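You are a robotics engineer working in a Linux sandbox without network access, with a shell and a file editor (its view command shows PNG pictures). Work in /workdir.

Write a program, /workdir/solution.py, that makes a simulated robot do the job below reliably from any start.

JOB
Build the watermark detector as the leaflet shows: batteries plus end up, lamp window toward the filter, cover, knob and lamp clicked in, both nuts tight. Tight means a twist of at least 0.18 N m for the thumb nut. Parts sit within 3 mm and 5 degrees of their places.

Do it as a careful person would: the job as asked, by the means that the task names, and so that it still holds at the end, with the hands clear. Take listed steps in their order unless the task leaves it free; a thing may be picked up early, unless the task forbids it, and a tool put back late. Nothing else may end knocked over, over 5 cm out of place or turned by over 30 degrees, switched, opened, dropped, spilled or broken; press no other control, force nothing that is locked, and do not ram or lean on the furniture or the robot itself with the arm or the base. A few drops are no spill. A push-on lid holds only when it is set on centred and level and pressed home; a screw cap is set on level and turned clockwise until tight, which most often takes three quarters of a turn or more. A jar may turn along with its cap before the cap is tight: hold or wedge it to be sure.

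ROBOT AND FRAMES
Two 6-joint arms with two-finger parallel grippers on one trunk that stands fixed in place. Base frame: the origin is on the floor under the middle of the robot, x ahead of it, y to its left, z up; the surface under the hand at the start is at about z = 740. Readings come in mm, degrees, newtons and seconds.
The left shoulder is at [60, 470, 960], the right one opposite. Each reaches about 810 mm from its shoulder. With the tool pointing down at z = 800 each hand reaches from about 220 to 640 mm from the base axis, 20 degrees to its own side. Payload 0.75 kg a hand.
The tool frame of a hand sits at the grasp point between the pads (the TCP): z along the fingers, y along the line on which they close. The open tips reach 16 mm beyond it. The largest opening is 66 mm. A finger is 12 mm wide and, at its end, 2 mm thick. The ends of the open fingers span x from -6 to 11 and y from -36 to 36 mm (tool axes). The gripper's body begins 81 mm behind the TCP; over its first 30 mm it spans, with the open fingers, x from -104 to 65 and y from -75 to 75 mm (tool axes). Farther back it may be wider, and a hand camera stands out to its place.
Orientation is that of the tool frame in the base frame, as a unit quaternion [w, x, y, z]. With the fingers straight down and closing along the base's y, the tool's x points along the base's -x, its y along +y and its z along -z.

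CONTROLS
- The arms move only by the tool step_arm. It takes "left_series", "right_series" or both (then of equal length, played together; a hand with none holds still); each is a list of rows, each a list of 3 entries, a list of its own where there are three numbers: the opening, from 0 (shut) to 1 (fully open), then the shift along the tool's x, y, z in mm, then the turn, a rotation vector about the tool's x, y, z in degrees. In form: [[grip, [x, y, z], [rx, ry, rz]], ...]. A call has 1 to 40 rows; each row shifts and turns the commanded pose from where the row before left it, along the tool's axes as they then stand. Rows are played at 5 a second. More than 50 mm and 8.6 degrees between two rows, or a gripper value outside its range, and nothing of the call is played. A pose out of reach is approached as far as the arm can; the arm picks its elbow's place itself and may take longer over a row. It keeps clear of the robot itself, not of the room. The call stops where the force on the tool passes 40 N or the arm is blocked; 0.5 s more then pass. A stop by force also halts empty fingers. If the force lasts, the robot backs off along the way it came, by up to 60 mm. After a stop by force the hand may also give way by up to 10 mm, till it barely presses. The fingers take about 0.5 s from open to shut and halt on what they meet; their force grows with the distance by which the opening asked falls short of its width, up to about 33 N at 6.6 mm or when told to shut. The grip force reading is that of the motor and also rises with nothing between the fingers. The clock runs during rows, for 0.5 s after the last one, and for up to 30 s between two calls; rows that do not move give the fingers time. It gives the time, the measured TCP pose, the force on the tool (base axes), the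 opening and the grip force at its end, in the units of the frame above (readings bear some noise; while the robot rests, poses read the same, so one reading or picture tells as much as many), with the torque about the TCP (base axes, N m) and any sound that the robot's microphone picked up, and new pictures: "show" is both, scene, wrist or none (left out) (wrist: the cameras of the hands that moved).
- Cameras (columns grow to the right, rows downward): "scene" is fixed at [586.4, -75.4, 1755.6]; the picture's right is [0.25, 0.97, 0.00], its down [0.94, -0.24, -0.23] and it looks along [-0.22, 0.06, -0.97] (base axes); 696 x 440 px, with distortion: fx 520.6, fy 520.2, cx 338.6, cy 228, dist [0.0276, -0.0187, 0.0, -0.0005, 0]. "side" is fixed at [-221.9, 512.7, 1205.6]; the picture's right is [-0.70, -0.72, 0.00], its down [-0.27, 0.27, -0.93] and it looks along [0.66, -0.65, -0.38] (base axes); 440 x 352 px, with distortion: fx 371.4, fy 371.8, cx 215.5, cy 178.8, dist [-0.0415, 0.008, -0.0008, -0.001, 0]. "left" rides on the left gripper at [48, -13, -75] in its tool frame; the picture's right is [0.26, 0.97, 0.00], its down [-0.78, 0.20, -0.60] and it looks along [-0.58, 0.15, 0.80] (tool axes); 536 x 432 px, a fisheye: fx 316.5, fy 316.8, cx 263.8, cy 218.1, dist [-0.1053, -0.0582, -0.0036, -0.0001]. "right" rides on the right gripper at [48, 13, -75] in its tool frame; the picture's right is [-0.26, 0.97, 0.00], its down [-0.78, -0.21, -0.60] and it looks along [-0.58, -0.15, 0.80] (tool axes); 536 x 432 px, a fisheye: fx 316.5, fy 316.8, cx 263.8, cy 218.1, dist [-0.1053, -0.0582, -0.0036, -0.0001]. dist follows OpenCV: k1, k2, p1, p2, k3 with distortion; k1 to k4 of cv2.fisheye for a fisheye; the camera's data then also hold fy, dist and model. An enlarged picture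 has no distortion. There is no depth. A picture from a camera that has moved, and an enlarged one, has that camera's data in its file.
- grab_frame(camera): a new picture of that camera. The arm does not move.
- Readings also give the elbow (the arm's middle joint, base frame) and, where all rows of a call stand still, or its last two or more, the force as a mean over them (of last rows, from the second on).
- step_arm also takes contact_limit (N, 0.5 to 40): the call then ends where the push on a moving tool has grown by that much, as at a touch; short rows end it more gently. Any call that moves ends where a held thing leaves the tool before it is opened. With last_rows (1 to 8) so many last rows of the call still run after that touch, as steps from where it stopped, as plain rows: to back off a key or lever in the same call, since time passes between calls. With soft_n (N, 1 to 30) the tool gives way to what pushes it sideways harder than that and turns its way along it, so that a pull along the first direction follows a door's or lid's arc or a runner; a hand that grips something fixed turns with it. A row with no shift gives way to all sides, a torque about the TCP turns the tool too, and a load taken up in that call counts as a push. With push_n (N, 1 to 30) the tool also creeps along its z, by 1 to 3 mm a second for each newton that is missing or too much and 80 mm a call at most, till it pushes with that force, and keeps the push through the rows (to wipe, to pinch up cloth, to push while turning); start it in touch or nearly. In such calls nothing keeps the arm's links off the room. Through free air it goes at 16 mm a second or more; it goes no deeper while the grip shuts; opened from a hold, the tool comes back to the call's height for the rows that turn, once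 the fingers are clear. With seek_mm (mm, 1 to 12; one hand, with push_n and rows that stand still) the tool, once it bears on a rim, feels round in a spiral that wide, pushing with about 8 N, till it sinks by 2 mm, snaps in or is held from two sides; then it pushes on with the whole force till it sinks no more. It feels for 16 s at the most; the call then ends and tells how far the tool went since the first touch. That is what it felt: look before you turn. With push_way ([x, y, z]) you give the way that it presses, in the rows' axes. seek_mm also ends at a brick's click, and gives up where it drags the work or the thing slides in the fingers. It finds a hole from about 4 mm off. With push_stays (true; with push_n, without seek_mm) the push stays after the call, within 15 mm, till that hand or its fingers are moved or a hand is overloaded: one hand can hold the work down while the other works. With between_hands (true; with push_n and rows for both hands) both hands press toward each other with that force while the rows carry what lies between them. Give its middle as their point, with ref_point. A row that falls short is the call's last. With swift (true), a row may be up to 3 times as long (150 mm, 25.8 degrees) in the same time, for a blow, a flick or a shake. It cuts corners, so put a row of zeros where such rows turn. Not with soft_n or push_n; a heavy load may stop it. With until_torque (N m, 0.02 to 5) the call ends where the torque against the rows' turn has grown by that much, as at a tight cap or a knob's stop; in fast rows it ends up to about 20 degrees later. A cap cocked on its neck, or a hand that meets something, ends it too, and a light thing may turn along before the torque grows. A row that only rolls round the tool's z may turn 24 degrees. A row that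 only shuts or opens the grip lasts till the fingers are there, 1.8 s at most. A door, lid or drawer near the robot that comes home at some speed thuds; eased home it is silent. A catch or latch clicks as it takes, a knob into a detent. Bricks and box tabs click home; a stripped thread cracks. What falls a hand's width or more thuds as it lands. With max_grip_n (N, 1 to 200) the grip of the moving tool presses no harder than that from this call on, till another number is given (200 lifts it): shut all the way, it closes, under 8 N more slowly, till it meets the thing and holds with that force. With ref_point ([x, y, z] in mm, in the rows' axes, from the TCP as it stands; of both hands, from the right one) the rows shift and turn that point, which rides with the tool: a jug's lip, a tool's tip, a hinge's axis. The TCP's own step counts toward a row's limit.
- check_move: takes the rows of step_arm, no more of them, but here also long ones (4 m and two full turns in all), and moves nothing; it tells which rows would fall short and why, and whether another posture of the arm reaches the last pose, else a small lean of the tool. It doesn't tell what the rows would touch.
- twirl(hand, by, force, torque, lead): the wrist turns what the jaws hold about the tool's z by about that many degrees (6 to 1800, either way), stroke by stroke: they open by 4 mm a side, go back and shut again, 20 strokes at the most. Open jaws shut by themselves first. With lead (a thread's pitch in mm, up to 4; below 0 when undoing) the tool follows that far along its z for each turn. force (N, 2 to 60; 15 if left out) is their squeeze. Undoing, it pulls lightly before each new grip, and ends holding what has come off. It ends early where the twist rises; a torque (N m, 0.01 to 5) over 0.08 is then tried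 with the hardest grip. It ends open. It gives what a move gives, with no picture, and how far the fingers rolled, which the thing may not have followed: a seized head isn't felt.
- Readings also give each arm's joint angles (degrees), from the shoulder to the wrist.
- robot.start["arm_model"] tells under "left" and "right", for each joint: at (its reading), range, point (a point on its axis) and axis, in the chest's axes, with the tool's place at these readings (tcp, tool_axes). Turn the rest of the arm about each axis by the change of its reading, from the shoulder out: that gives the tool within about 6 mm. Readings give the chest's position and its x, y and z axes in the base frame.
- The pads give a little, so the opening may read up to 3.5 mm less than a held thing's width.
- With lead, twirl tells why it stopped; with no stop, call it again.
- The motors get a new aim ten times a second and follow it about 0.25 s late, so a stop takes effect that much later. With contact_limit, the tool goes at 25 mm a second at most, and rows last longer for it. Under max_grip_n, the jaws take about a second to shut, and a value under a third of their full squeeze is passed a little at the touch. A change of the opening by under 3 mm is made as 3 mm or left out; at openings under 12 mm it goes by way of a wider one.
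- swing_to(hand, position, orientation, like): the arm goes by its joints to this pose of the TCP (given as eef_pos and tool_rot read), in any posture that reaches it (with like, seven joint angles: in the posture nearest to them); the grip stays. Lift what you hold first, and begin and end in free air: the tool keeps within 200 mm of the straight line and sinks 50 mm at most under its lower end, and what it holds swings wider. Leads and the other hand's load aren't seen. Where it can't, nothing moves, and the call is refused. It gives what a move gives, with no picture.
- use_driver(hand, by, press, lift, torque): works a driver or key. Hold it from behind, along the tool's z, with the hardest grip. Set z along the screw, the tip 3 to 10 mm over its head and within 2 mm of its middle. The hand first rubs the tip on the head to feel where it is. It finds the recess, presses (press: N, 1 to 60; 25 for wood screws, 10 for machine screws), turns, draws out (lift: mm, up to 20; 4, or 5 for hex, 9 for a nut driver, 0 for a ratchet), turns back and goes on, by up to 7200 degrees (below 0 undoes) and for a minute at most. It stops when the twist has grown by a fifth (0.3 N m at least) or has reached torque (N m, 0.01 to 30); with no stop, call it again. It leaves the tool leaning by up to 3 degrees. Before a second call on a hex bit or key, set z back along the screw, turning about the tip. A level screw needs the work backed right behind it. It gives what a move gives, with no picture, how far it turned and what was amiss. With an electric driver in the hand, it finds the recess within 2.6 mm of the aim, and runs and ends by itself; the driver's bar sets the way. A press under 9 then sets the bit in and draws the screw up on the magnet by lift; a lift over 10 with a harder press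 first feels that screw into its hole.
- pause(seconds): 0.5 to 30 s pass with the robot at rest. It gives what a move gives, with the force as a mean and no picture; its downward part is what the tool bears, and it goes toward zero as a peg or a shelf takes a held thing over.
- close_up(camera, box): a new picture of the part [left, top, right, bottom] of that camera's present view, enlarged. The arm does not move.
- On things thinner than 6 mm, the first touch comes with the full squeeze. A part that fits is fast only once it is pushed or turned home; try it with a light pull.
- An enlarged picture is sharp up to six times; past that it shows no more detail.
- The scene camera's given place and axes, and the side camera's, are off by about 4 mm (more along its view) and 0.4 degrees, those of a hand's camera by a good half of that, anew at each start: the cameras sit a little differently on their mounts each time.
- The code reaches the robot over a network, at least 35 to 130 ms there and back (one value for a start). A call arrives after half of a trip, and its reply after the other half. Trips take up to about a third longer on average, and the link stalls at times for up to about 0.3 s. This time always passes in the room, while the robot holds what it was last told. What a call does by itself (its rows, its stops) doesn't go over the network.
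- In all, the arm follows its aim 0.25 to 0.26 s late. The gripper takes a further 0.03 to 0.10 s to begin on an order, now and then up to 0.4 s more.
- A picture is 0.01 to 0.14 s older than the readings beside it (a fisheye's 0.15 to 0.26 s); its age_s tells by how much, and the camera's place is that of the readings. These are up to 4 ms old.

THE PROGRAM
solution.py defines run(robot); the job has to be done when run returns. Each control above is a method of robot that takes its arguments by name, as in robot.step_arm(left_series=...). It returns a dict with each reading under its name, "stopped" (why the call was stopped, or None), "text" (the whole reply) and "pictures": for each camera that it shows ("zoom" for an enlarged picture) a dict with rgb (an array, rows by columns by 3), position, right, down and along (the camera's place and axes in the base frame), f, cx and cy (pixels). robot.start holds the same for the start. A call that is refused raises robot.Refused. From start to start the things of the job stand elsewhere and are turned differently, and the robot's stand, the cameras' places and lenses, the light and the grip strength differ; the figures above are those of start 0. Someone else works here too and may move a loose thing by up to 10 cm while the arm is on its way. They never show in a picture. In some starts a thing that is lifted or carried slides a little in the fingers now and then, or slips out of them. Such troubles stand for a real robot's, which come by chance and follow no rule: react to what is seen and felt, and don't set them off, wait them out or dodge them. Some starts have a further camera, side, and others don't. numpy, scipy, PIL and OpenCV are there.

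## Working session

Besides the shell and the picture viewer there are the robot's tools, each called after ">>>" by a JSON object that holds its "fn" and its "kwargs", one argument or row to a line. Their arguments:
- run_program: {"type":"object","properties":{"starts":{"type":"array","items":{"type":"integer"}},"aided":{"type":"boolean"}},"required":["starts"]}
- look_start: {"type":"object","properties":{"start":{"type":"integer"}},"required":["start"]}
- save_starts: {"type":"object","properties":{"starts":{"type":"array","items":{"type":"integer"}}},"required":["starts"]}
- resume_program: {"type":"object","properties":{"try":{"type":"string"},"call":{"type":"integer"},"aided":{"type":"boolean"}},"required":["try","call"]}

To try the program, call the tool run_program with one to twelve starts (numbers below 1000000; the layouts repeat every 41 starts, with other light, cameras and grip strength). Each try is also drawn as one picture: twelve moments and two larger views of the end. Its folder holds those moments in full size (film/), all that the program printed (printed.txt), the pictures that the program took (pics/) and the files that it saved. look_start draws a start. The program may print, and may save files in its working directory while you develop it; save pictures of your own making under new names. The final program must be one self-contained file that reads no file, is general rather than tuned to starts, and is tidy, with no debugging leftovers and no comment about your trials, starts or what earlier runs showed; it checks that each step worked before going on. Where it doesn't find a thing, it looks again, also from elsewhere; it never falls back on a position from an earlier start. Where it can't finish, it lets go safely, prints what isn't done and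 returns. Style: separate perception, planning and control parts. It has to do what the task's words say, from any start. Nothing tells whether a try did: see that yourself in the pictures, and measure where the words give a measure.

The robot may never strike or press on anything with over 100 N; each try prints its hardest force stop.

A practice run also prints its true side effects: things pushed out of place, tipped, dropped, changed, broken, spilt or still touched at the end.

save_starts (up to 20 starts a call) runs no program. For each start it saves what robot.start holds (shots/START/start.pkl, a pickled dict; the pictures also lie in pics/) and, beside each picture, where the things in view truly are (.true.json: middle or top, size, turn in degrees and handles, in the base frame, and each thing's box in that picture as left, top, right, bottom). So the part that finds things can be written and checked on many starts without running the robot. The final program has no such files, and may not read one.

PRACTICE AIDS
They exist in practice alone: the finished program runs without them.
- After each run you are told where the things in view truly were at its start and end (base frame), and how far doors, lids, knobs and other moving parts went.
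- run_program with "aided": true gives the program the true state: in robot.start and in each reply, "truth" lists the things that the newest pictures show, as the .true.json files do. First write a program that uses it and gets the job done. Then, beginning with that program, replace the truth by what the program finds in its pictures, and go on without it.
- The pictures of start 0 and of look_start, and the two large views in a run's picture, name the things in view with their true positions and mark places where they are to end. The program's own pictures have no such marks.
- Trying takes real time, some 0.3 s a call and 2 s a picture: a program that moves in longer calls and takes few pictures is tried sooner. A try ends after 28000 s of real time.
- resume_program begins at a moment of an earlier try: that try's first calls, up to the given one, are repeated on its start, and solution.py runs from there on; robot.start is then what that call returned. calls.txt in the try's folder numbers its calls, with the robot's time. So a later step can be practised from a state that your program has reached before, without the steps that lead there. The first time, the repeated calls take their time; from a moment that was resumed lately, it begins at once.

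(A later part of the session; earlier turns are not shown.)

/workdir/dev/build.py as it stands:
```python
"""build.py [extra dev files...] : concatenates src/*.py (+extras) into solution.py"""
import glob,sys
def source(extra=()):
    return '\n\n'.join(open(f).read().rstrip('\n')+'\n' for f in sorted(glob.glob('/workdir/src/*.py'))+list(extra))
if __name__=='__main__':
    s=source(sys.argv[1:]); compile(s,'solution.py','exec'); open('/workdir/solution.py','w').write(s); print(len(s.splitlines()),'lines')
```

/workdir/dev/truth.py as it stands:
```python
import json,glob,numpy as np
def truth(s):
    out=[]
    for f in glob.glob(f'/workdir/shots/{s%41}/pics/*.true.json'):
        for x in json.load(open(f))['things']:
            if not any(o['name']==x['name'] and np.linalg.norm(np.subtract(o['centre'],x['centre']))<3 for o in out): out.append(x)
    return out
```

```bash
cd /workdir && ls && ls runs | tail -20 && python3 dev/lint.py && wc -l src/*.py
```

```text
dev
pics
runs
shots
solution.py
src
start0
view
028_start140
028_start151
028_start162
028_start173
028_start184
028_start195
028_start206
028_start217
028_start228
028_start40
029_start1000
029_start1004
029_start1010
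029_start1012
029_start1017
029_start1020
029_start1030
029_start1045
029_start151
029_start184
unused ['run']
attrs only stored set()
undefined x top
undefined z top
undefined socket top
undefined self top
other attrs {'_replace', 'swing_to', 'default_rng', 'as_rotvec', 'Refused', 'from_matrix', 'cached_property', 'from_quat', 'grab_frame', 'pairwise', 'freedoms', 'step_arm', 'pause', 'standard_normal', 'as_matrix', 'close_up', 'cache', 'product', 'start', 'equations', 'as_quat'}
blank runs 0 trailing 0 long 0
   100 src/a_geometry.py
    59 src/b_kinematics.py
   325 src/c_models.py
   471 src/d_tracking.py
   534 src/e_survey.py
   401 src/f_planning.py
   233 src/g_control.py
   338 src/h_skills.py
   254 src/i_job.py
  2715 total
```

```bash
cd /workdir && cat dev/exp2.py && cat dev/build.py && diff -r /tmp/src028 src
```

```text
START=int(os.getcwd().split('start')[-1])
exec(open('/workdir/dev/truth.py').read())
def errors(job):
    o=[]; T=truth(START); e0=None
    for t in [job.scene.case]+job.scene.loose_parts():
        x=min([x for x in T if x['name']==t.kind.name],key=lambda x:np.hypot(*(x['centre']-t.middle())[:2])); e=(t.middle()-x['centre'])[:2]
        if e0 is None: e0=e
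        ey=0 if t.kind.is_round else wrap(yaw_of(t.pose())-x['yaw'],360 if t.kind is CASE else 180)
        if np.hypot(*(e-e0))>7 or abs(ey)>4 or t.kind.way_of(t.pose()) or abs(t.pose()[2,3]-x['foot_top_z'][0])>3: o.append('%s %s %.0f way%d z%.0f'%(short(t.kind),e-e0,ey,t.kind.way_of(t.pose()),t.pose()[2,3]))
    log('RESULT',e0.round(),'BAD' if o else 'ok',o,[short(k) for k in job.scene.missing_kinds()])
def experiment(robot):
    job=Job(robot); job.hands.fold_up()
    if START%10==0:
        _c=Finder.case; Finder.case=lambda s:s.view.fisheye and _c(s)
    job.attempt(job.find_kit); errors(job); save('kit',(job,()))
    job.attempt(job.survey); errors(job)
    job.finish()
ATTEMPTS=2
import builtins
print=lambda *a,**k:builtins.print(*a,**k) if "file" in k or "not done" not in a[0] else 0
"""build.py [extra dev files...] : concatenates src/*.py (+extras) into solution.py"""
import glob,sys
def source(extra=()):
    return '\n\n'.join(open(f).read().rstrip('\n')+'\n' for f in sorted(glob.glob('/workdir/src/*.py'))+list(extra))
if __name__=='__main__':
    s=source(sys.argv[1:]); compile(s,'solution.py','exec'); open('/workdir/solution.py','w').write(s); print(len(s.splitlines()),'lines')
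diff -r /tmp/src028/e_survey.py src/e_survey.py
7c7
< LEAST_SCORE, SURE_SCORE = 0.45, 0.7
---
> LEAST_SCORE, FAIR_SCORE, SURE_SCORE = 0.45, 0.6, 0.7
238c238
<         """The best match for the case, or None."""
---
>         """Looks all over the view for the case. Returns whether it is there."""
243c243,260
<         return best_of(match for match in matches if match.score > 0.4)
---
>         if best := best_of(match for match in matches if match.score > 0.4):
>             self.scene.case = self.adopt(best)
>         return best is not None
> 
>     def case_by_hand(self):
>         """The same in the view of a hand, whose own pose may be in doubt as well."""
>         top, before = self.top, self.tracker.snapshot()
>         shown = top.table & top.seen & (1 - top.silhouette([self.view.camera.parent]))
>         patches = blobs(opened(top.colours["blue"] & shown, 3))
>         places = [top.raise_to(spot, DECK) for spot, area in patches if 12000 < area < 45000]
>         for place, yaw in itertools.product(places, range(0, 360, 15)):
>             case = self.suppose(CASE, upright(*place, yaw, TABLE))
>             self.tracker.attach(case, None, on_table(18, 6))
>             if self.score(self.view, case) > SURE_SCORE:
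>                 self.scene.case = case
>                 return True
>             self.tracker.restore(before)
>         return False
258,260c275,278
<         scores = {}
<         for crowded in (False, True):
<             missing, strange, matches = self.scene.missing_kinds(), self.unexplained(), []
---
>         scores, matches = {}, []
>         for crowded, least in ((False, FAIR_SCORE), (True, LEAST_SCORE)):
>             missing, strange = self.scene.missing_kinds(), self.unexplained()
>             matches = [match for match in matches if match.score <= FAIR_SCORE]
266c284
<                 sure = [match.kind for match in matches if match.score > 0.6]
---
>                 sure = [match.kind for match in matches if match.score > FAIR_SCORE]
273c291
<                 wanted = match.score > LEAST_SCORE and match.kind in self.scene.missing_kinds()
---
>                 wanted = match.score > least and match.kind in self.scene.missing_kinds()
290c308
<         if best_of(matches).score > 0.6:
---
>         if best_of(matches).score > FAIR_SCORE:
303c321
<         self.stale, self.lost_at = True, None
---
>         self.stale, self.lost_at = False, None
362c380
<         """Takes the table's outline from an overview, and whatever else is there as an obstacle."""
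---
>         """Takes the table and the leaflet from an overview. Returns the unknown obstacles in it."""
364,368c382,388
<         others = opened(top.unexplained(self.things), 3)
<         if not self.missing_kinds() and not self.clutter.any():
<             self.clutter = cv2.dilate(others, disc(3))
<         others = np.kron(cv2.dilate(others, disc(6)), np.ones((CELL, CELL), np.float32))
<         self.ground = TABLE + CLUTTER_HEIGHT * others
---
>         if (pose := top.leaflet_pose()) is not None:
>             for leaflet in self.of_kind(LEAFLET):
>                 self.tracker.remove(leaflet)
>             self.tracker.add(Thing(LEAFLET, None, pose), on_table(5, 1))
>         unknown = opened(top.unexplained(self.things), 3)
>         grown = np.kron(cv2.dilate(unknown, disc(6)), np.ones((CELL, CELL), np.float32))
>         self.ground = TABLE + CLUTTER_HEIGHT * grown
369a390
>         return unknown
412,425c433,441
<     def survey(self):
<         """Looks over the table from above. Returns the finds that need a nearer look."""
<         scene, tracker = self.scene, self.tracker
<         finder = Finder(scene, self.take_overview(), self.enlarge)
<         leaflet, untouched = finder.top.leaflet_pose(), scene.case is None
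<         if leaflet is not None:
<             for thing in scene.of_kind(LEAFLET):
<                 tracker.remove(thing)
<             tracker.add(Thing(LEAFLET, None, leaflet), on_table(5, 1))
<         if untouched or not finder.still_there(scene.case):
<             match = finder.case()
<             if match is None:
<                 raise Trouble("the case is not in sight")
<             scene.case = finder.adopt(match)
---
>     def spot_case(self):
>         """Takes an overview and charts the table by it. Returns whether it shows the case."""
>         finder, case = Finder(self.scene, self.take_overview(), self.enlarge), self.scene.case
>         self.scene.chart(finder.top)
>         return case is not None and finder.still_there(case) or finder.case()
> 
>     def spot_parts(self, tumbled):
>         """Looks for the loose parts in the overview. Returns the finds that need a nearer look."""
>         scene, finder = self.scene, Finder(self.scene, self.overview, self.enlarge)
429,433c445,446
<         if untouched:
<             for part in finder.parts(scene.search_centre(), tumbled=False):
<                 part.oriented = part.kind is not LAMP
<         finds = finder.parts(scene.search_centre(), tumbled=True)
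<         self.add_stand(finds)
---
>         finds = finder.parts(scene.search_centre(), tumbled)
>         self.add_stand(finds if tumbled else [])
436a450,457
>     def take_stock(self):
>         """Charts the overview with all that has been found; beside a whole kit, it is clutter."""
>         scene = self.scene
>         unknown = scene.chart(TopView(self.overview, scene.table))
>         if not scene.missing_kinds() and not scene.clutter.any():
>             scene.clutter = cv2.dilate(unknown, disc(3))
>         scene.stale = False
> 
446a468,471
>     def finder_in(self, hand, picture):
>         view = View(picture, hand.camera)
>         return Finder(self.scene, view, lambda point, radius: view)
> 
450,451c475
<         view = View(picture, hand.camera)
<         finder = Finder(self.scene, view, lambda point, radius: view)
---
>         finder = self.finder_in(hand, picture)
diff -r /tmp/src028/f_planning.py src/f_planning.py
124a125,129
> def favourites(picks):
>     """Those of some ranked picks that are hardly worse than the best."""
>     return [pick for pick in picks if pick.cost < picks[0].cost + 2.5]
> 
> 
299c304
<         tried = set()
---
>         tried, retakes = set(), favourites(fitting) if direct else fitting
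305c310
<                 if self.set_down(kind, side, grasp, fitting, shunned) is not None:
---
>                 if self.set_down(kind, side, grasp, retakes, shunned) is not None:
323c328
<         """Points of the table to look at for a missing part, the likeliest first."""
---
>         """Points of the table to look at for a missing thing, the likeliest first."""
326c331,332
<         grid = grid[np.argsort(np.linalg.norm(grid - self.scene.search_centre(), axis=1))]
---
>         centre = self.scene.search_centre() if self.scene.case else grid.mean(axis=0)
>         grid = grid[np.argsort(np.linalg.norm(grid - centre, axis=1))]
diff -r /tmp/src028/h_skills.py src/h_skills.py
54a55,59
>     def seek_case(self, point):
>         """Looks round a point for the case, from well above its studs. Returns whether it shows."""
>         arm = self.peer(point, 180, (330,))
>         return arm is not None and self.eyes.finder_in(arm.hand, arm.picture()).case_by_hand()
> 
82,84c87
<         for other in self.arms.values():
<             if other is not arm:
<                 self.park(other)
---
>         self.park_all(besides=arm)
99a103,107
>     def park_all(self, besides=None):
>         for arm in self.arms.values():
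>             if arm is not besides:
>                 self.park(arm)
> 
183,184c191,193
<         for fitting in (planner.fitting_picks(socket) if socket else [], []):
<             goal = planner.set_down(part.kind, arm.side, self.grasp_on(arm), fitting, shunned)
---
>         fitting = planner.fitting_picks(socket) if socket else []
>         for retakes in (favourites(fitting), fitting, []):
>             goal = planner.set_down(part.kind, arm.side, self.grasp_on(arm), retakes, shunned)
diff -r /tmp/src028/i_job.py src/i_job.py
15c15
<         self.fitted, self.calibrated, self.tight = {}, False, False
---
>         self.fitted, self.tight = {}, False
25,26c25,38
<     def survey(self):
<         """Looks over the table from above, and with the hands' cameras for what is missing then."""
---
>     def find_case(self):
>         """Looks for the case from above, and else with the hands' cameras."""
>         self.hands.park_all()
>         if not self.eyes.spot_case():
>             if not any(map(self.hands.seek_case, Planner(self.scene).search_points())):
>                 raise Trouble("the case is not in sight")
>             self.hands.park_all()
> 
>     def find_kit(self):
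>         """Finds the kit as it is laid out, and learns the arms' errors by it."""
>         self.find_case()
>         doubtful = self.eyes.spot_parts(tumbled=False)
>         for part in self.scene.loose_parts():
>             part.oriented = part.kind is not LAMP
28,33c40
<             self.hands.park(arm)
<         doubtful = self.eyes.survey()
<         if not self.calibrated:
<             for arm in self.hands.arms.values():
<                 self.hands.calibrate(arm)
<             self.calibrated = True
---
>             self.hands.calibrate(arm)
34a42,49
>             if not self.hands.inspect(part, 180):
>                 self.tracker.remove(part)
>         self.search()
> 
>     def survey(self):
>         """Finds the kit anew after parts may have been moved or have tumbled."""
>         self.find_case()
>         for part in self.eyes.spot_parts(tumbled=True):
36,38c51
<         if self.scene.missing_kinds():
<             self.search()
<         self.scene.stale = False
---
>         self.search()
46a60
>         self.eyes.take_stock()
208a223
>         self.attempt(self.find_kit)
```

```bash
cd /workdir && python3 dev/build.py dev/trace.py dev/exp2.py && cat src/i_job.py
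```

```text
2898 lines
# ======================================================================================
# The job
# ======================================================================================

ATTEMPTS = 9


class Job:
    """Builds the detector step by step, and takes up a step anew where it went wrong."""

    def __init__(self, robot):
        self.robot, self.scene = robot, Scene()
        self.tracker, self.eyes = self.scene.tracker, Eyes(robot, self.scene)
        self.hands = Hands(robot, self.scene, self.eyes)
        self.fitted, self.tight = {}, False

    def open_sockets(self):
        return [socket for socket in SOCKETS if socket not in self.fitted]

    def routes(self, parts, socket=None, shunned=None):
        """The next picks of those of some parts that a hand can take, in their order."""
        routes = (Planner(self.scene, part).route(part, socket, shunned) for part in parts)
        return filter(None, routes)

    def find_case(self):
        """Looks for the case from above, and else with the hands' cameras."""
        self.hands.park_all()
        if not self.eyes.spot_case():
            if not any(map(self.hands.seek_case, Planner(self.scene).search_points())):
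                raise Trouble("the case is not in sight")
            self.hands.park_all()

    def find_kit(self):
        """Finds the kit as it is laid out, and learns the arms' errors by it."""
        self.find_case()
        doubtful = self.eyes.spot_parts(tumbled=False)
        for part in self.scene.loose_parts():
            part.oriented = part.kind is not LAMP
        for arm in self.hands.arms.values():
            self.hands.calibrate(arm)
        for part in doubtful:
            if not self.hands.inspect(part, 180):
                self.tracker.remove(part)
        self.search()

    def survey(self):
        """Finds the kit anew after parts may have been moved or have tumbled."""
        self.find_case()
        for part in self.eyes.spot_parts(tumbled=True):
            self.hands.refit(part)
        self.search()

    def search(self):
        """Looks for missing parts from several sides where one was lost, and then all over."""
        if self.scene.lost_at is not None:
            for bearing in (180, 90, -90):
                self.hands.seek(np.r_[self.scene.lost_at[:2], TABLE + 15], bearing, thorough=True)
        for point in Planner(self.scene).search_points():
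            self.hands.seek(point, 180, thorough=False)
        self.eyes.take_stock()

    def free_hand(self, arm):
        """Gets a hand empty and into free air, whatever it was doing."""
        part = self.hands.held(arm)
        arm.relax()
        if part and arm.gap > 3:
            arm.rise(np.clip(TABLE + 170 - arm.height(), 0, 30))
            self.hands.look(arm, part)
            self.hands.set_down(arm)
            return
        if part:
            self.scene.lose(part)
        elif arm.opening == 0:
            arm.set_fingers(opening_for(arm.gap, RELEASE_ROOM))
        arm.rise(np.clip(TABLE + 150 - arm.height(), 0, 90))

    def attempt(self, step, *arguments):
        """Does a step; after a trouble it frees the hands, looks over the table and tries again."""
        for attempt in range(ATTEMPTS):
            try:
                for arm in self.hands.arms.values():
                    if attempt and not arm.parked:
                        self.free_hand(arm)
                if self.scene.stale:
                    self.survey()
                return step(*arguments)
            except (Trouble, self.robot.Refused) as trouble:
                print(f"trouble: {trouble}")
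                self.scene.stale = True
        raise Trouble("a step failed too often")

    def relocate(self, route, socket=None, shunned=None):
        self.hands.set_down(self.hands.take(route), socket, shunned)
        if self.scene.stale:
            self.survey()

    def clear(self, area, parts):
        """Moves the first of some parts that a hand can take out of an area."""
        route = next(self.routes(parts, shunned=area), None)
        if route is None:
            raise Trouble("no hand can clear the way")
        self.relocate(route, shunned=area)

    def make_room(self):
        """Slides the case to where the arms reach its open sockets, after clearing its way."""
        for _ in SOCKETS:
            planner = Planner(self.scene, self.scene.case)
            step, in_way = planner.station(self.open_sockets() or STUDS)
            if step is None or not step.any():
                return
            if not in_way:
                self.hands.slide_case(step)
                return
            self.clear(planner.swept_by(step), in_way)

    def gather(self):
        """Brings far parts nearer while the case is still low enough to reach over."""
        for socket in self.open_sockets():
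            for part in self.scene.loose_parts():
                if part.kind is socket.kind is not FILTER and part in self.scene.things:
                    route = next(self.routes([part], socket), None)
                    if route and not route.direct and lean_of(route.grasp.tool) > 25:
                        self.relocate(route, socket)

    def unblock(self, part):
        """Moves the nearest neighbour away from a part that no hand can take."""
        gaps = {other: np.linalg.norm(other.middle() - part.middle()) - other.kind.radius
                for other in self.scene.loose_parts() if other is not part}
        around = fill(np.zeros_like(self.scene.table), ring(110, 16) + part.middle()[:2], 1, CELL)
        self.clear(around, [other for other in sorted(gaps, key=gaps.get) if gaps[other] < 110])

    def find_mark(self, part):
        """Looks at a part from the two sides on which its mark may be, till it is known which."""
        x, y, z = part.pose()[:3, 1 if part.kind is LAMP else 2]
        bearings = wrap(np.degrees(np.arctan2(y, x)) * (abs(z) < 0.7) + np.array([180, 0]))
        for bearing in sorted(bearings, key=abs, reverse=True):
            if not part.oriented:
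                self.hands.inspect(part, bearing)

    def fetch(self, socket):
        """Gets a part into a hand so that it can be fitted. Returns the arm and the part's seat."""
        for _ in range(7):
            parts = [part for part in self.scene.loose_parts() if part.kind is socket.kind]
            if not parts:
                raise Trouble(f"the {socket.kind.name} is not in sight")
            if not Planner(self.scene).fitting_picks(socket):
                self.make_room()
            if not Planner(self.scene).fitting_picks(socket):
                raise Trouble(f"no hand reaches the place of the {socket.kind.name}")
            for part in parts:
                self.find_mark(part)
            routes = ranked(self.routes(parts, socket))
            if not routes:
                self.unblock(parts[0])
            elif not routes[0].direct:
                self.relocate(routes[0], socket)
            else:
                arm = self.hands.take(routes[0])
                planner = Planner(self.scene, routes[0].part)
                cost, seat = planner.entry(arm.side, self.hands.grasp_on(arm), socket, slack=3)
                if cost < np.inf:
                    return arm, seat
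                self.hands.set_down(arm, socket)
        raise Trouble(f"the {socket.kind.name} cannot be taken as it must be held")

    def confirm(self, arm, part, socket, seat):
        """Checks that a part that has been let go sits on its seat, if need be from other sides."""
        case = self.scene.case
        self.tracker.attach(part, case, [0.6, 0.6, 0.2, 0.3, 0.3, 1.0], case.pose() @ seat)
        self.fitted[socket] = part
        seen = part in self.hands.look(arm, part)
        if not seen and not any(self.hands.inspect(part, bearing) for bearing in (180, 120, -120)):
            self.scene.lose(self.fitted.pop(socket))
            raise Trouble(f"the {part.kind.name} does not sit in its place")

    def fit(self, socket):
        """Fetches a part and puts it into its socket; a nut is only started on its thread."""
        if socket in self.fitted:
            return
        arm, seat = self.fetch(socket)
        part, arm.clicks = self.hands.held(arm), 0
        self.hands.enter(arm, socket, seat)
        if socket.kind is NUT:
            seat = shift(z=THREAD_START - socket.seat) @ seat
        self.hands.push_home(arm, socket, seat)
        if socket.kind is NUT:
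            arm.dip(3)
            arm.roll(np.clip(150 - arm.command[5], 10, 120), 12, SNUG_TORQUE)
        self.hands.release(arm, self.scene.case, RELEASE_ROOM)
        self.confirm(arm, part, socket, seat)

    def slack(self, socket):
        """How far a nut is above its seat."""
        return self.fitted[socket].local[2, 3] - socket.seat

    def screw(self, socket, depth):
        """Screws a nut down by a depth, or till it is snug. Returns whether it is."""
        return self.hands.turn_nut(self.fitted[socket], socket, 360 * depth / THREAD_PITCH)

    def run_down(self, socket):
        """Screws a nut down to just above the bridge, which tips if pressed at one end alone."""
        for _ in range(3):
            if self.slack(socket) < 2.2 or self.screw(socket, self.slack(socket) - 1):
                return
        raise Trouble("the nut does not run down")

    def tighten(self):
        """Draws the nuts snug and then tight, by turns, and checks that the bridge lies level."""
        for socket in sorted(STUDS, key=self.slack, reverse=True):
            self.screw(socket, self.slack(socket) + 2)
        low, high = sorted(STUDS, key=self.slack)
        if self.slack(high) - self.slack(low) > 2.8:
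            self.screw(low, -1)
            raise Trouble("the bridge has tipped")
        _, *twists = [self.hands.draw_tight(self.fitted[stud], stud) for stud in (high, low, high)]
        if min(twists) < LEAST_TORQUE:
            raise Trouble("a nut does not get tight")
        print(f"the nuts take twists of {twists[0]:.2f} and {twists[1]:.2f} N m")
        self.tight = True

    def build(self):
        self.hands.fold_up()
        self.attempt(self.find_kit)
        self.attempt(self.make_room)
        self.attempt(self.gather)
        for socket in SOCKETS:
            self.attempt(self.fit, socket)
            if socket in STUDS:
                self.attempt(self.run_down, socket)
        self.attempt(self.tighten)

    def finish(self):
        """Lets go of everything, takes the hands clear and tells what is not done."""
        for arm in self.hands.arms.values():
            for _ in range(3):
                try:
                    if not arm.parked:
                        self.free_hand(arm)
                        self.hands.park(arm)
                except (Trouble, self.robot.Refused) as trouble:
                    print(f"trouble: {trouble}")
        undone = [f"fitting the {socket.kind.name}" for socket in self.open_sockets()]
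        if not self.tight:
            undone.append("tightening the nuts")
        print("not done: " + ", ".join(undone) if undone else "the detector is built")


def run(robot):
    job = Job(robot)
    try:
        job.build()
    except Exception as error:
        print(f"giving up: {error}")
    job.finish()
```

>>> {"fn": "run_program", "kwargs": {
  "starts": [1000,1010,1020,1030,1004,1012],
  "aided": true
}}

```text
start 1000: the program ran to its end; ended at 76 s after 50 calls; force stops 0; side effects: none; picture: runs/030_start1000/film.png
truly, at the start (base frame, mm): detector case middle [463.0, 14.0, 792.0], turned 107.0 degrees; anvil plate middle [314.0, -116.0, 746.0], turned -124.0 degrees; stamp carrier middle [571.0, -330.0, 745.0], turned -42.0 degrees; acrylic block middle [371.0, -353.0, 754.0], turned 94.0 degrees; pressure bridge middle [501.0, -219.0, 744.0], turned 65.0 degrees; battery middle [311.0, -45.0, 765.0], turned 109.0 degrees; battery middle [593.0, 164.0, 765.0], turned 176.0 degrees; orange filter middle [579.0, 263.0, 775.0], turned -100.0 degrees; thumb nut middle [419.0, -145.0, 747.0], turned -38.0 degrees; thumb nut middle [337.0, 180.0, 747.0], turned -141.0 degrees; battery cover middle [457.0, 233.0, 760.0], turned -84.0 degrees; plug-in lamp middle [511.0, 163.0, 766.0], turned -82.0 degrees; dimmer knob middle [433.0, 294.0, 748.0], turned 91.0 degrees; title plate middle [400.0, 415.0, 754.0], turned -90.0 degrees; cover rack middle [445.0, 415.0, 745.0], turned -90.0 degrees; album cover middle [485.0, 415.0, 753.0], turned -90.0 degrees
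truly, at the end (base frame, mm): detector case middle [463.0, 14.0, 792.0], turned 107.0 degrees; anvil plate middle [314.0, -116.0, 746.0], turned -124.0 degrees; stamp carrier middle [571.0, -330.0, 745.0], turned -42.0 degrees; acrylic block middle [371.0, -353.0, 754.0], turned 94.0 degrees; pressure bridge middle [501.0, -219.0, 744.0], turned 65.0 degrees; battery middle [311.0, -45.0, 765.0], turned 109.0 degrees; battery middle [593.0, 164.0, 765.0], turned 176.0 degrees; orange filter middle [579.0, 263.0, 775.0], turned -100.0 degrees; thumb nut middle [419.0, -145.0, 747.0], turned -38.0 degrees; thumb nut middle [337.0, 180.0, 747.0], turned -141.0 degrees; battery cover middle [457.0, 233.0, 760.0], turned -84.0 degrees; plug-in lamp middle [511.0, 163.0, 766.0], turned -82.0 degrees; dimmer knob middle [433.0, 294.0, 748.0], turned 91.0 degrees; title plate middle [400.0, 415.0, 754.0], turned -90.0 degrees

start 1010: the program ran to its end; ended at 296 s after 147 calls; force stops 0; side effects: none; picture: runs/030_start1010/film.png
truly, at the start (base frame, mm): detector case middle [545.0, 30.0, 792.0], turned -168.0 degrees; anvil plate middle [345.0, -141.0, 746.0], turned -15.0 degrees; stamp carrier middle [436.0, -91.0, 745.0], turned -172.0 degrees; acrylic block middle [425.0, -282.0, 754.0], turned 135.0 degrees; pressure bridge middle [564.0, -130.0, 744.0], turned -111.0 degrees; battery middle [438.0, 218.0, 765.0], turned -163.0 degrees; battery middle [359.0, 45.0, 765.0], turned 134.0 degrees; orange filter middle [510.0, 253.0, 775.0], turned -78.0 degrees; thumb nut middle [385.0, 321.0, 747.0], turned -121.0 degrees; thumb nut middle [414.0, -199.0, 747.0], turned 151.0 degrees; battery cover middle [611.0, 179.0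, 760.0], turned 145.0 degrees; plug-in lamp middle [668.0, 322.0, 766.0], turned 87.0 degrees; dimmer knob middle [566.0, 299.0, 748.0], turned 109.0 degrees; filter stand middle [510.0, 253.0, 748.0], turned -78.0 degrees
truly, at the end (base frame, mm): detector case middle [545.0, 30.0, 792.0], turned -168.0 degrees; anvil plate middle [345.0, -141.0, 746.0], turned -15.0 degrees; stamp carrier middle [436.0, -91.0, 745.0], turned -172.0 degrees; acrylic block middle [425.0, -282.0, 754.0], turned 135.0 degrees; pressure bridge middle [564.0, -130.0, 744.0], turned -111.0 degrees; battery middle [438.0, 218.0, 765.0], turned -163.0 degrees; battery middle [359.0, 45.0, 765.0], turned 134.0 degrees; orange filter middle [510.0, 253.0, 775.0], turned -78.0 degrees; thumb nut middle [385.0, 321.0, 747.0], turned -121.0 degrees; thumb nut middle [414.0, -199.0, 747.0], turned 151.0 degrees; battery cover middle [611.0, 179.0, 760.0], turned 145.0 degrees; plug-in lamp middle [668.0, 322.0, 766.0], turned 87.0 degrees; dimmer knob middle [566.0, 299.0, 748.0], turned 109.0 degrees; title plate middle [450.0, 465.0, 754.0], turned -90.0 degrees; cover rack middle [495.0, 465.0, 745.0], turned -90.0 degrees; album cover middle [535.0, 465.0, 753.0], turned -90.0 degrees
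trouble: the case is not in sight
trouble: the case is not in sight
EXC ~~~~~~~~~~~~~~^^^^^^^^^^
  File "solution.py", line 2893, in experiment
    job.attempt(job.find_kit); errors(job); save('kit',(job,()))
    ~~~~~~~~~~~^^^^^^^^^^^^^^
  File "solution.py", line 2559, in attempt
    raise Trouble("a step failed too often")
<run_path>.Trouble: a step failed too often

start 1020: the program ran to its end; ended at 274 s after 149 calls; force stops 0; side effects: none; picture: runs/030_start1020/film.png
truly, at the start (base frame, mm): detector case middle [510.0, 20.0, 792.0], turned 6.0 degrees; anvil plate middle [301.0, -162.0, 746.0], turned -52.0 degrees; stamp carrier middle [502.0, -188.0, 745.0], turned -101.0 degrees; acrylic block middle [387.0, -135.0, 754.0], turned -48.0 degrees; pressure bridge middle [589.0, -306.0, 744.0], turned -137.0 degrees; battery middle [544.0, -92.0, 765.0], turned 63.0 degrees; battery middle [373.0, -13.0, 765.0], turned -20.0 degrees; orange filter middle [657.0, 182.0, 775.0], turned -104.0 degrees; thumb nut middle [268.0, 3.0, 747.0], turned -76.0 degrees; thumb nut middle [263.0, -79.0, 747.0], turned -71.0 degrees; battery cover middle [336.0, 246.0, 760.0], turned 180.0 degrees; plug-in lamp middle [577.0, 225.0, 766.0], turned -131.0 degrees; dimmer knob middle [461.0, 170.0, 748.0], turned -148.0 degrees; title plate middle [400.0, 415.0, 754.0], turned -90.0 degrees; cover rack middle [445.0, 415.0, 745.0], turned -90.0 degrees; album cover middle [485.0, 415.0, 753.0], turned -90.0 degrees
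truly, at the end (base frame, mm): detector case middle [510.0, 20.0, 792.0], turned 6.0 degrees; anvil plate middle [301.0, -162.0, 746.0], turned -52.0 degrees; stamp carrier middle [502.0, -188.0, 745.0], turned -101.0 degrees; acrylic block middle [387.0, -135.0, 754.0], turned -48.0 degrees; pressure bridge middle [589.0, -306.0, 744.0], turned -137.0 degrees; battery middle [544.0, -92.0, 765.0], turned 63.0 degrees; battery middle [373.0, -13.0, 765.0], turned -20.0 degrees; orange filter middle [657.0, 182.0, 775.0], turned -104.0 degrees; thumb nut middle [268.0, 3.0, 747.0], turned -76.0 degrees; thumb nut middle [263.0, -79.0, 747.0], turned -71.0 degrees; battery cover middle [336.0, 246.0, 760.0], turned 180.0 degrees; plug-in lamp middle [577.0, 225.0, 766.0], turned -131.0 degrees; dimmer knob middle [461.0, 170.0, 748.0], turned -148.0 degrees; title plate middle [400.0, 415.0, 754.0], turned -90.0 degrees
trouble: the case is not in sight

start 1030: the program ran to its end; ended at 86 s after 57 calls; force stops 0; side effects: none; picture: runs/030_start1030/film.png
truly, at the start (base frame, mm): detector case middle [504.0, 87.0, 792.0], turned -59.0 degrees; anvil plate middle [298.0, -193.0, 746.0], turned -133.0 degrees; stamp carrier middle [595.0, -126.0, 745.0], turned -93.0 degrees; acrylic block middle [626.0, -269.0, 754.0], turned -90.0 degrees; pressure bridge middle [406.0, -281.0, 744.0], turned -28.0 degrees; battery middle [472.0, -54.0, 765.0], turned 89.0 degrees; battery middle [349.0, 27.0, 765.0], turned 128.0 degrees; orange filter middle [496.0, 250.0, 775.0], turned -87.0 degrees; thumb nut middle [381.0, -81.0, 747.0], turned -42.0 degrees; thumb nut middle [309.0, -21.0, 747.0], turned -177.0 degrees; battery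 cover middle [396.0, 342.0, 760.0], turned -123.0 degrees; plug-in lamp middle [707.0, 329.0, 766.0], turned 179.0 degrees; dimmer knob middle [320.0, 110.0, 748.0], turned 13.0 degrees; filter stand middle [496.0, 250.0, 748.0], turned -87.0 degrees
truly, at the end (base frame, mm): detector case middle [504.0, 87.0, 792.0], turned -59.0 degrees; anvil plate middle [298.0, -193.0, 746.0], turned -133.0 degrees; stamp carrier middle [595.0, -126.0, 745.0], turned -93.0 degrees; acrylic block middle [626.0, -269.0, 754.0], turned -90.0 degrees; pressure bridge middle [406.0, -281.0, 744.0], turned -28.0 degrees; battery middle [472.0, -54.0, 765.0], turned 89.0 degrees; battery middle [349.0, 27.0, 765.0], turned 128.0 degrees; orange filter middle [496.0, 250.0, 775.0], turned -87.0 degrees; thumb nut middle [381.0, -81.0, 747.0], turned -42.0 degrees; thumb nut middle [309.0, -21.0, 747.0], turned -177.0 degrees; battery cover middle [396.0, 342.0, 760.0], turned -123.0 degrees; plug-in lamp middle [707.0, 329.0, 766.0], turned 179.0 degrees; dimmer knob middle [320.0, 110.0, 748.0], turned 13.0 degrees

start 1004: the program ran to its end; ended at 603 s after 185 calls; force stops 0; side effects: none; picture: runs/030_start1004/film.png
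truly, at the start (base frame, mm): detector case middle [432.0, 119.0, 792.0], turned 75.0 degrees; anvil plate middle [246.0, 77.0, 746.0], turned -134.0 degrees; stamp carrier middle [332.0, -257.0, 745.0], turned 159.0 degrees; acrylic block middle [393.0, -174.0, 754.0], turned -41.0 degrees; pressure bridge middle [490.0, -162.0, 744.0], turned -102.0 degrees; battery middle [295.0, -15.0, 765.0], turned 98.0 degrees; battery middle [681.0, 288.0, 765.0], turned 30.0 degrees; orange filter middle [536.0, 353.0, 775.0], turned -77.0 degrees; thumb nut middle [218.0, 198.0, 747.0], turned -51.0 degrees; thumb nut middle [318.0, -116.0, 747.0], turned 40.0 degrees; battery cover middle [429.0, 311.0, 760.0], turned 91.0 degrees; plug-in lamp middle [269.0, 235.0, 766.0], turned -94.0 degrees; dimmer knob middle [315.0, 334.0, 748.0], turned 164.0 degrees; filter stand middle [536.0, 353.0, 748.0], turned -77.0 degrees; title plate middle [350.0, 515.0, 754.0], turned -90.0 degrees; cover rack middle [395.0, 515.0, 745.0], turned -90.0 degrees
truly, at the end (base frame, mm): detector case middle [432.0, 119.0, 792.0], turned 75.0 degrees; anvil plate middle [246.0, 77.0, 746.0], turned -134.0 degrees; stamp carrier middle [332.0, -257.0, 745.0], turned 159.0 degrees; acrylic block middle [393.0, -174.0, 754.0], turned -41.0 degrees; pressure bridge middle [490.0, -162.0, 744.0], turned -102.0 degrees; battery middle [295.0, -15.0, 765.0], turned 98.0 degrees; battery middle [681.0, 288.0, 765.0], turned 30.0 degrees; orange filter middle [536.0, 353.0, 775.0], turned -77.0 degrees; thumb nut middle [218.0, 198.0, 747.0], turned -51.0 degrees; thumb nut middle [318.0, -116.0, 747.0], turned 40.0 degrees; battery cover middle [429.0, 311.0, 760.0], turned 91.0 degrees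; plug-in lamp middle [269.0, 235.0, 766.0], turned -94.0 degrees; dimmer knob middle [315.0, 334.0, 748.0], turned 164.0 degrees

start 1012: the program ran to its end; ended at 70 s after 47 calls; force stops 0; side effects: none; picture: runs/030_start1012/film.png
truly, at the start (base frame, mm): detector case middle [462.0, 53.0, 792.0], turned -84.0 degrees; anvil plate middle [560.0, -186.0, 746.0], turned -76.0 degrees; stamp carrier middle [524.0, -279.0, 745.0], turned -127.0 degrees; acrylic block middle [380.0, -169.0, 754.0], turned -109.0 degrees; pressure bridge middle [398.0, -284.0, 744.0], turned 106.0 degrees; battery middle [301.0, 247.0, 765.0], turned 13.0 degrees; battery middle [600.0, 72.0, 765.0], turned 106.0 degrees; orange filter middle [579.0, 177.0, 775.0], turned -69.0 degrees; thumb nut middle [293.0, -177.0, 747.0], turned -176.0 degrees; thumb nut middle [497.0, -104.0, 747.0], turned 90.0 degrees; battery cover middle [380.0, 222.0, 760.0], turned 120.0 degrees; plug-in lamp middle [349.0, 88.0, 766.0], turned 83.0 degrees; dimmer knob middle [296.0, -67.0, 748.0], turned 136.0 degrees; filter stand middle [579.0, 177.0, 748.0], turned -69.0 degrees; title plate middle [400.0, 415.0, 754.0], turned -90.0 degrees; cover rack middle [445.0, 415.0, 745.0], turned -90.0 degrees
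truly, at the end (base frame, mm): detector case middle [462.0, 53.0, 792.0], turned -84.0 degrees; anvil plate middle [560.0, -186.0, 746.0], turned -76.0 degrees; stamp carrier middle [524.0, -279.0, 745.0], turned -127.0 degrees; acrylic block middle [380.0, -169.0, 754.0], turned -109.0 degrees; pressure bridge middle [398.0, -284.0, 744.0], turned 106.0 degrees; battery middle [301.0, 247.0, 765.0], turned 13.0 degrees; battery middle [600.0, 72.0, 765.0], turned 106.0 degrees; orange filter middle [579.0, 177.0, 775.0], turned -69.0 degrees; thumb nut middle [293.0, -177.0, 747.0], turned -176.0 degrees; thumb nut middle [497.0, -104.0, 747.0], turned 90.0 degrees; battery cover middle [380.0, 222.0, 760.0], turned 120.0 degrees; plug-in lamp middle [349.0, 88.0, 766.0], turned 83.0 degrees; dimmer knob middle [296.0, -67.0, 748.0], turned 136.0 degrees; title plate middle [400.0, 415.0, 754.0], turned -90.0 degrees
```

```bash
cd /workdir; for s in 1000 1010 1020 1030 1004 1012; do echo == $s; grep -E 'RESULT|INSPECT|REFIT|lose|MISSING' runs/030_start$s/out.txt | cut -c1-200 | head -14; done; echo; echo 029; grep -E 'RESULT|INSPECT|REFIT|lose|MISSING' runs/029_start1004/out.txt | cut -c1-200 | head
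```

```text
== 1000
  40    66s  RESULT [1. 2.] ok [] []
  50    72s  RESULT [1. 2.] ok [] []
== 1010
== 1020
 138   264s  RESULT [2. 2.] BAD ['filte [2.53 0.17] -0 way0 z738'] []
 149   270s  RESULT [1. 2.] BAD ['filte [4.16 0.94] -0 way0 z736'] []
== 1030
  46    75s  RESULT [-1.  4.] ok [] []
  57    82s  RESULT [-0.  4.] ok [] []
== 1004
  15     4s   spot_parts MISSING ['block']lamp:0:8 plate:0:288 carri:0:5 bridg:0:5 nut:0:5 knob:0:10 cover:0:9 nut:0:8 batte:0:8 filte:0:9 batte:0:6 ODD [('acrylic block', [393.0, -174.0, 754.0], 0)]
  39    64s   seek MISSING ['block']lamp:0:6 plate:0:295 carri:0:7 bridg:0:6 nut:0:6 knob:0:5 cover:0:5 nut:0:6 batte:0:2 filte:0:4 batte:0:6 ODD [('acrylic block', [393.0, -174.0, 754.0], 0)]
  42    78s   seek MISSING ['block']lamp:0:5 plate:0:296 carri:0:7 bridg:0:6 nut:0:6 knob:0:5 cover:0:4 nut:0:5 batte:0:2 filte:0:3 batte:0:5 ODD [('acrylic block', [393.0, -174.0, 754.0], 0)]
  45    86s   seek MISSING ['block']lamp:0:5 plate:0:295 carri:0:7 bridg:0:6 nut:0:6 knob:0:4 cover:0:4 nut:0:5 batte:0:2 filte:0:3 batte:0:5 ODD [('acrylic block', [393.0, -174.0, 754.0], 0)]
  48   105s   seek MISSING ['block']lamp:0:5 plate:0:295 carri:0:7 bridg:0:6 nut:0:6 knob:0:4 cover:0:4 nut:0:5 batte:0:2 filte:0:2 batte:0:5 ODD [('acrylic block', [393.0, -174.0, 754.0], 0)]
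  51   116s   seek MISSING ['block']lamp:0:5 plate:0:296 carri:0:7 bridg:0:6 nut:0:6 knob:0:4 cover:0:4 nut:0:5 batte:0:2 filte:0:3 batte:0:5 ODD [('acrylic block', [393.0, -174.0, 754.0], 0)]
  54   124s   seek MISSING ['block']lamp:0:5 plate:0:296 carri:0:7 bridg:0:6 nut:0:6 knob:0:4 cover:0:4 nut:0:5 batte:0:2 filte:0:3 batte:0:5 ODD [('acrylic block', [393.0, -174.0, 754.0], 0)]
  59   145s   seek MISSING ['block']lamp:0:5 plate:0:295 carri:0:7 bridg:0:6 nut:0:6 knob:0:4 cover:0:4 nut:0:5 batte:0:2 filte:0:3 batte:0:5 ODD [('acrylic block', [393.0, -174.0, 754.0], 0)]
  64   158s   seek MISSING ['block']lamp:0:4 plate:0:295 carri:0:7 bridg:0:6 nut:0:6 knob:0:4 cover:0:4 nut:0:5 batte:0:2 filte:0:3 batte:0:5 ODD [('acrylic block', [393.0, -174.0, 754.0], 0)]
  67   173s   seek MISSING ['block']lamp:0:4 plate:0:295 carri:0:7 bridg:0:6 nut:0:5 knob:0:4 cover:0:4 nut:0:5 batte:0:3 filte:0:2 batte:0:5 ODD [('acrylic block', [393.0, -174.0, 754.0], 0)]
  72   190s   seek MISSING ['block']lamp:0:4 plate:0:295 carri:0:5 bridg:0:6 nut:0:5 knob:0:4 cover:0:4 nut:0:5 batte:0:3 filte:0:2 batte:0:5 ODD [('acrylic block', [393.0, -174.0, 754.0], 0)]
  75   199s   seek MISSING ['block']lamp:0:5 plate:0:294 carri:0:7 bridg:0:7 nut:0:6 knob:0:4 cover:0:4 nut:0:5 batte:0:4 filte:0:3 batte:0:6 ODD [('acrylic block', [393.0, -174.0, 754.0], 0)]
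  78   218s   seek MISSING ['block']lamp:0:4 plate:0:294 carri:0:7 bridg:0:7 nut:0:6 knob:0:4 cover:0:4 nut:0:5 batte:0:4 filte:0:3 batte:0:6 ODD [('acrylic block', [393.0, -174.0, 754.0], 0)]
  83   232s   seek MISSING ['block']lamp:0:5 plate:0:295 carri:0:7 bridg:0:7 nut:0:6 knob:0:4 cover:0:4 nut:0:5 batte:0:4 filte:0:3 batte:0:6 ODD [('acrylic block', [393.0, -174.0, 754.0], 0)]
== 1012
  31    49s   INSPECT filte 180
  36    60s  RESULT [2. 5.] ok [] []
  47    67s  RESULT [2. 5.] ok [] []

029
  32    50s  RESULT [-4. -3.] ok [] []
  43    56s  RESULT [-4. -3.] ok [] []
```

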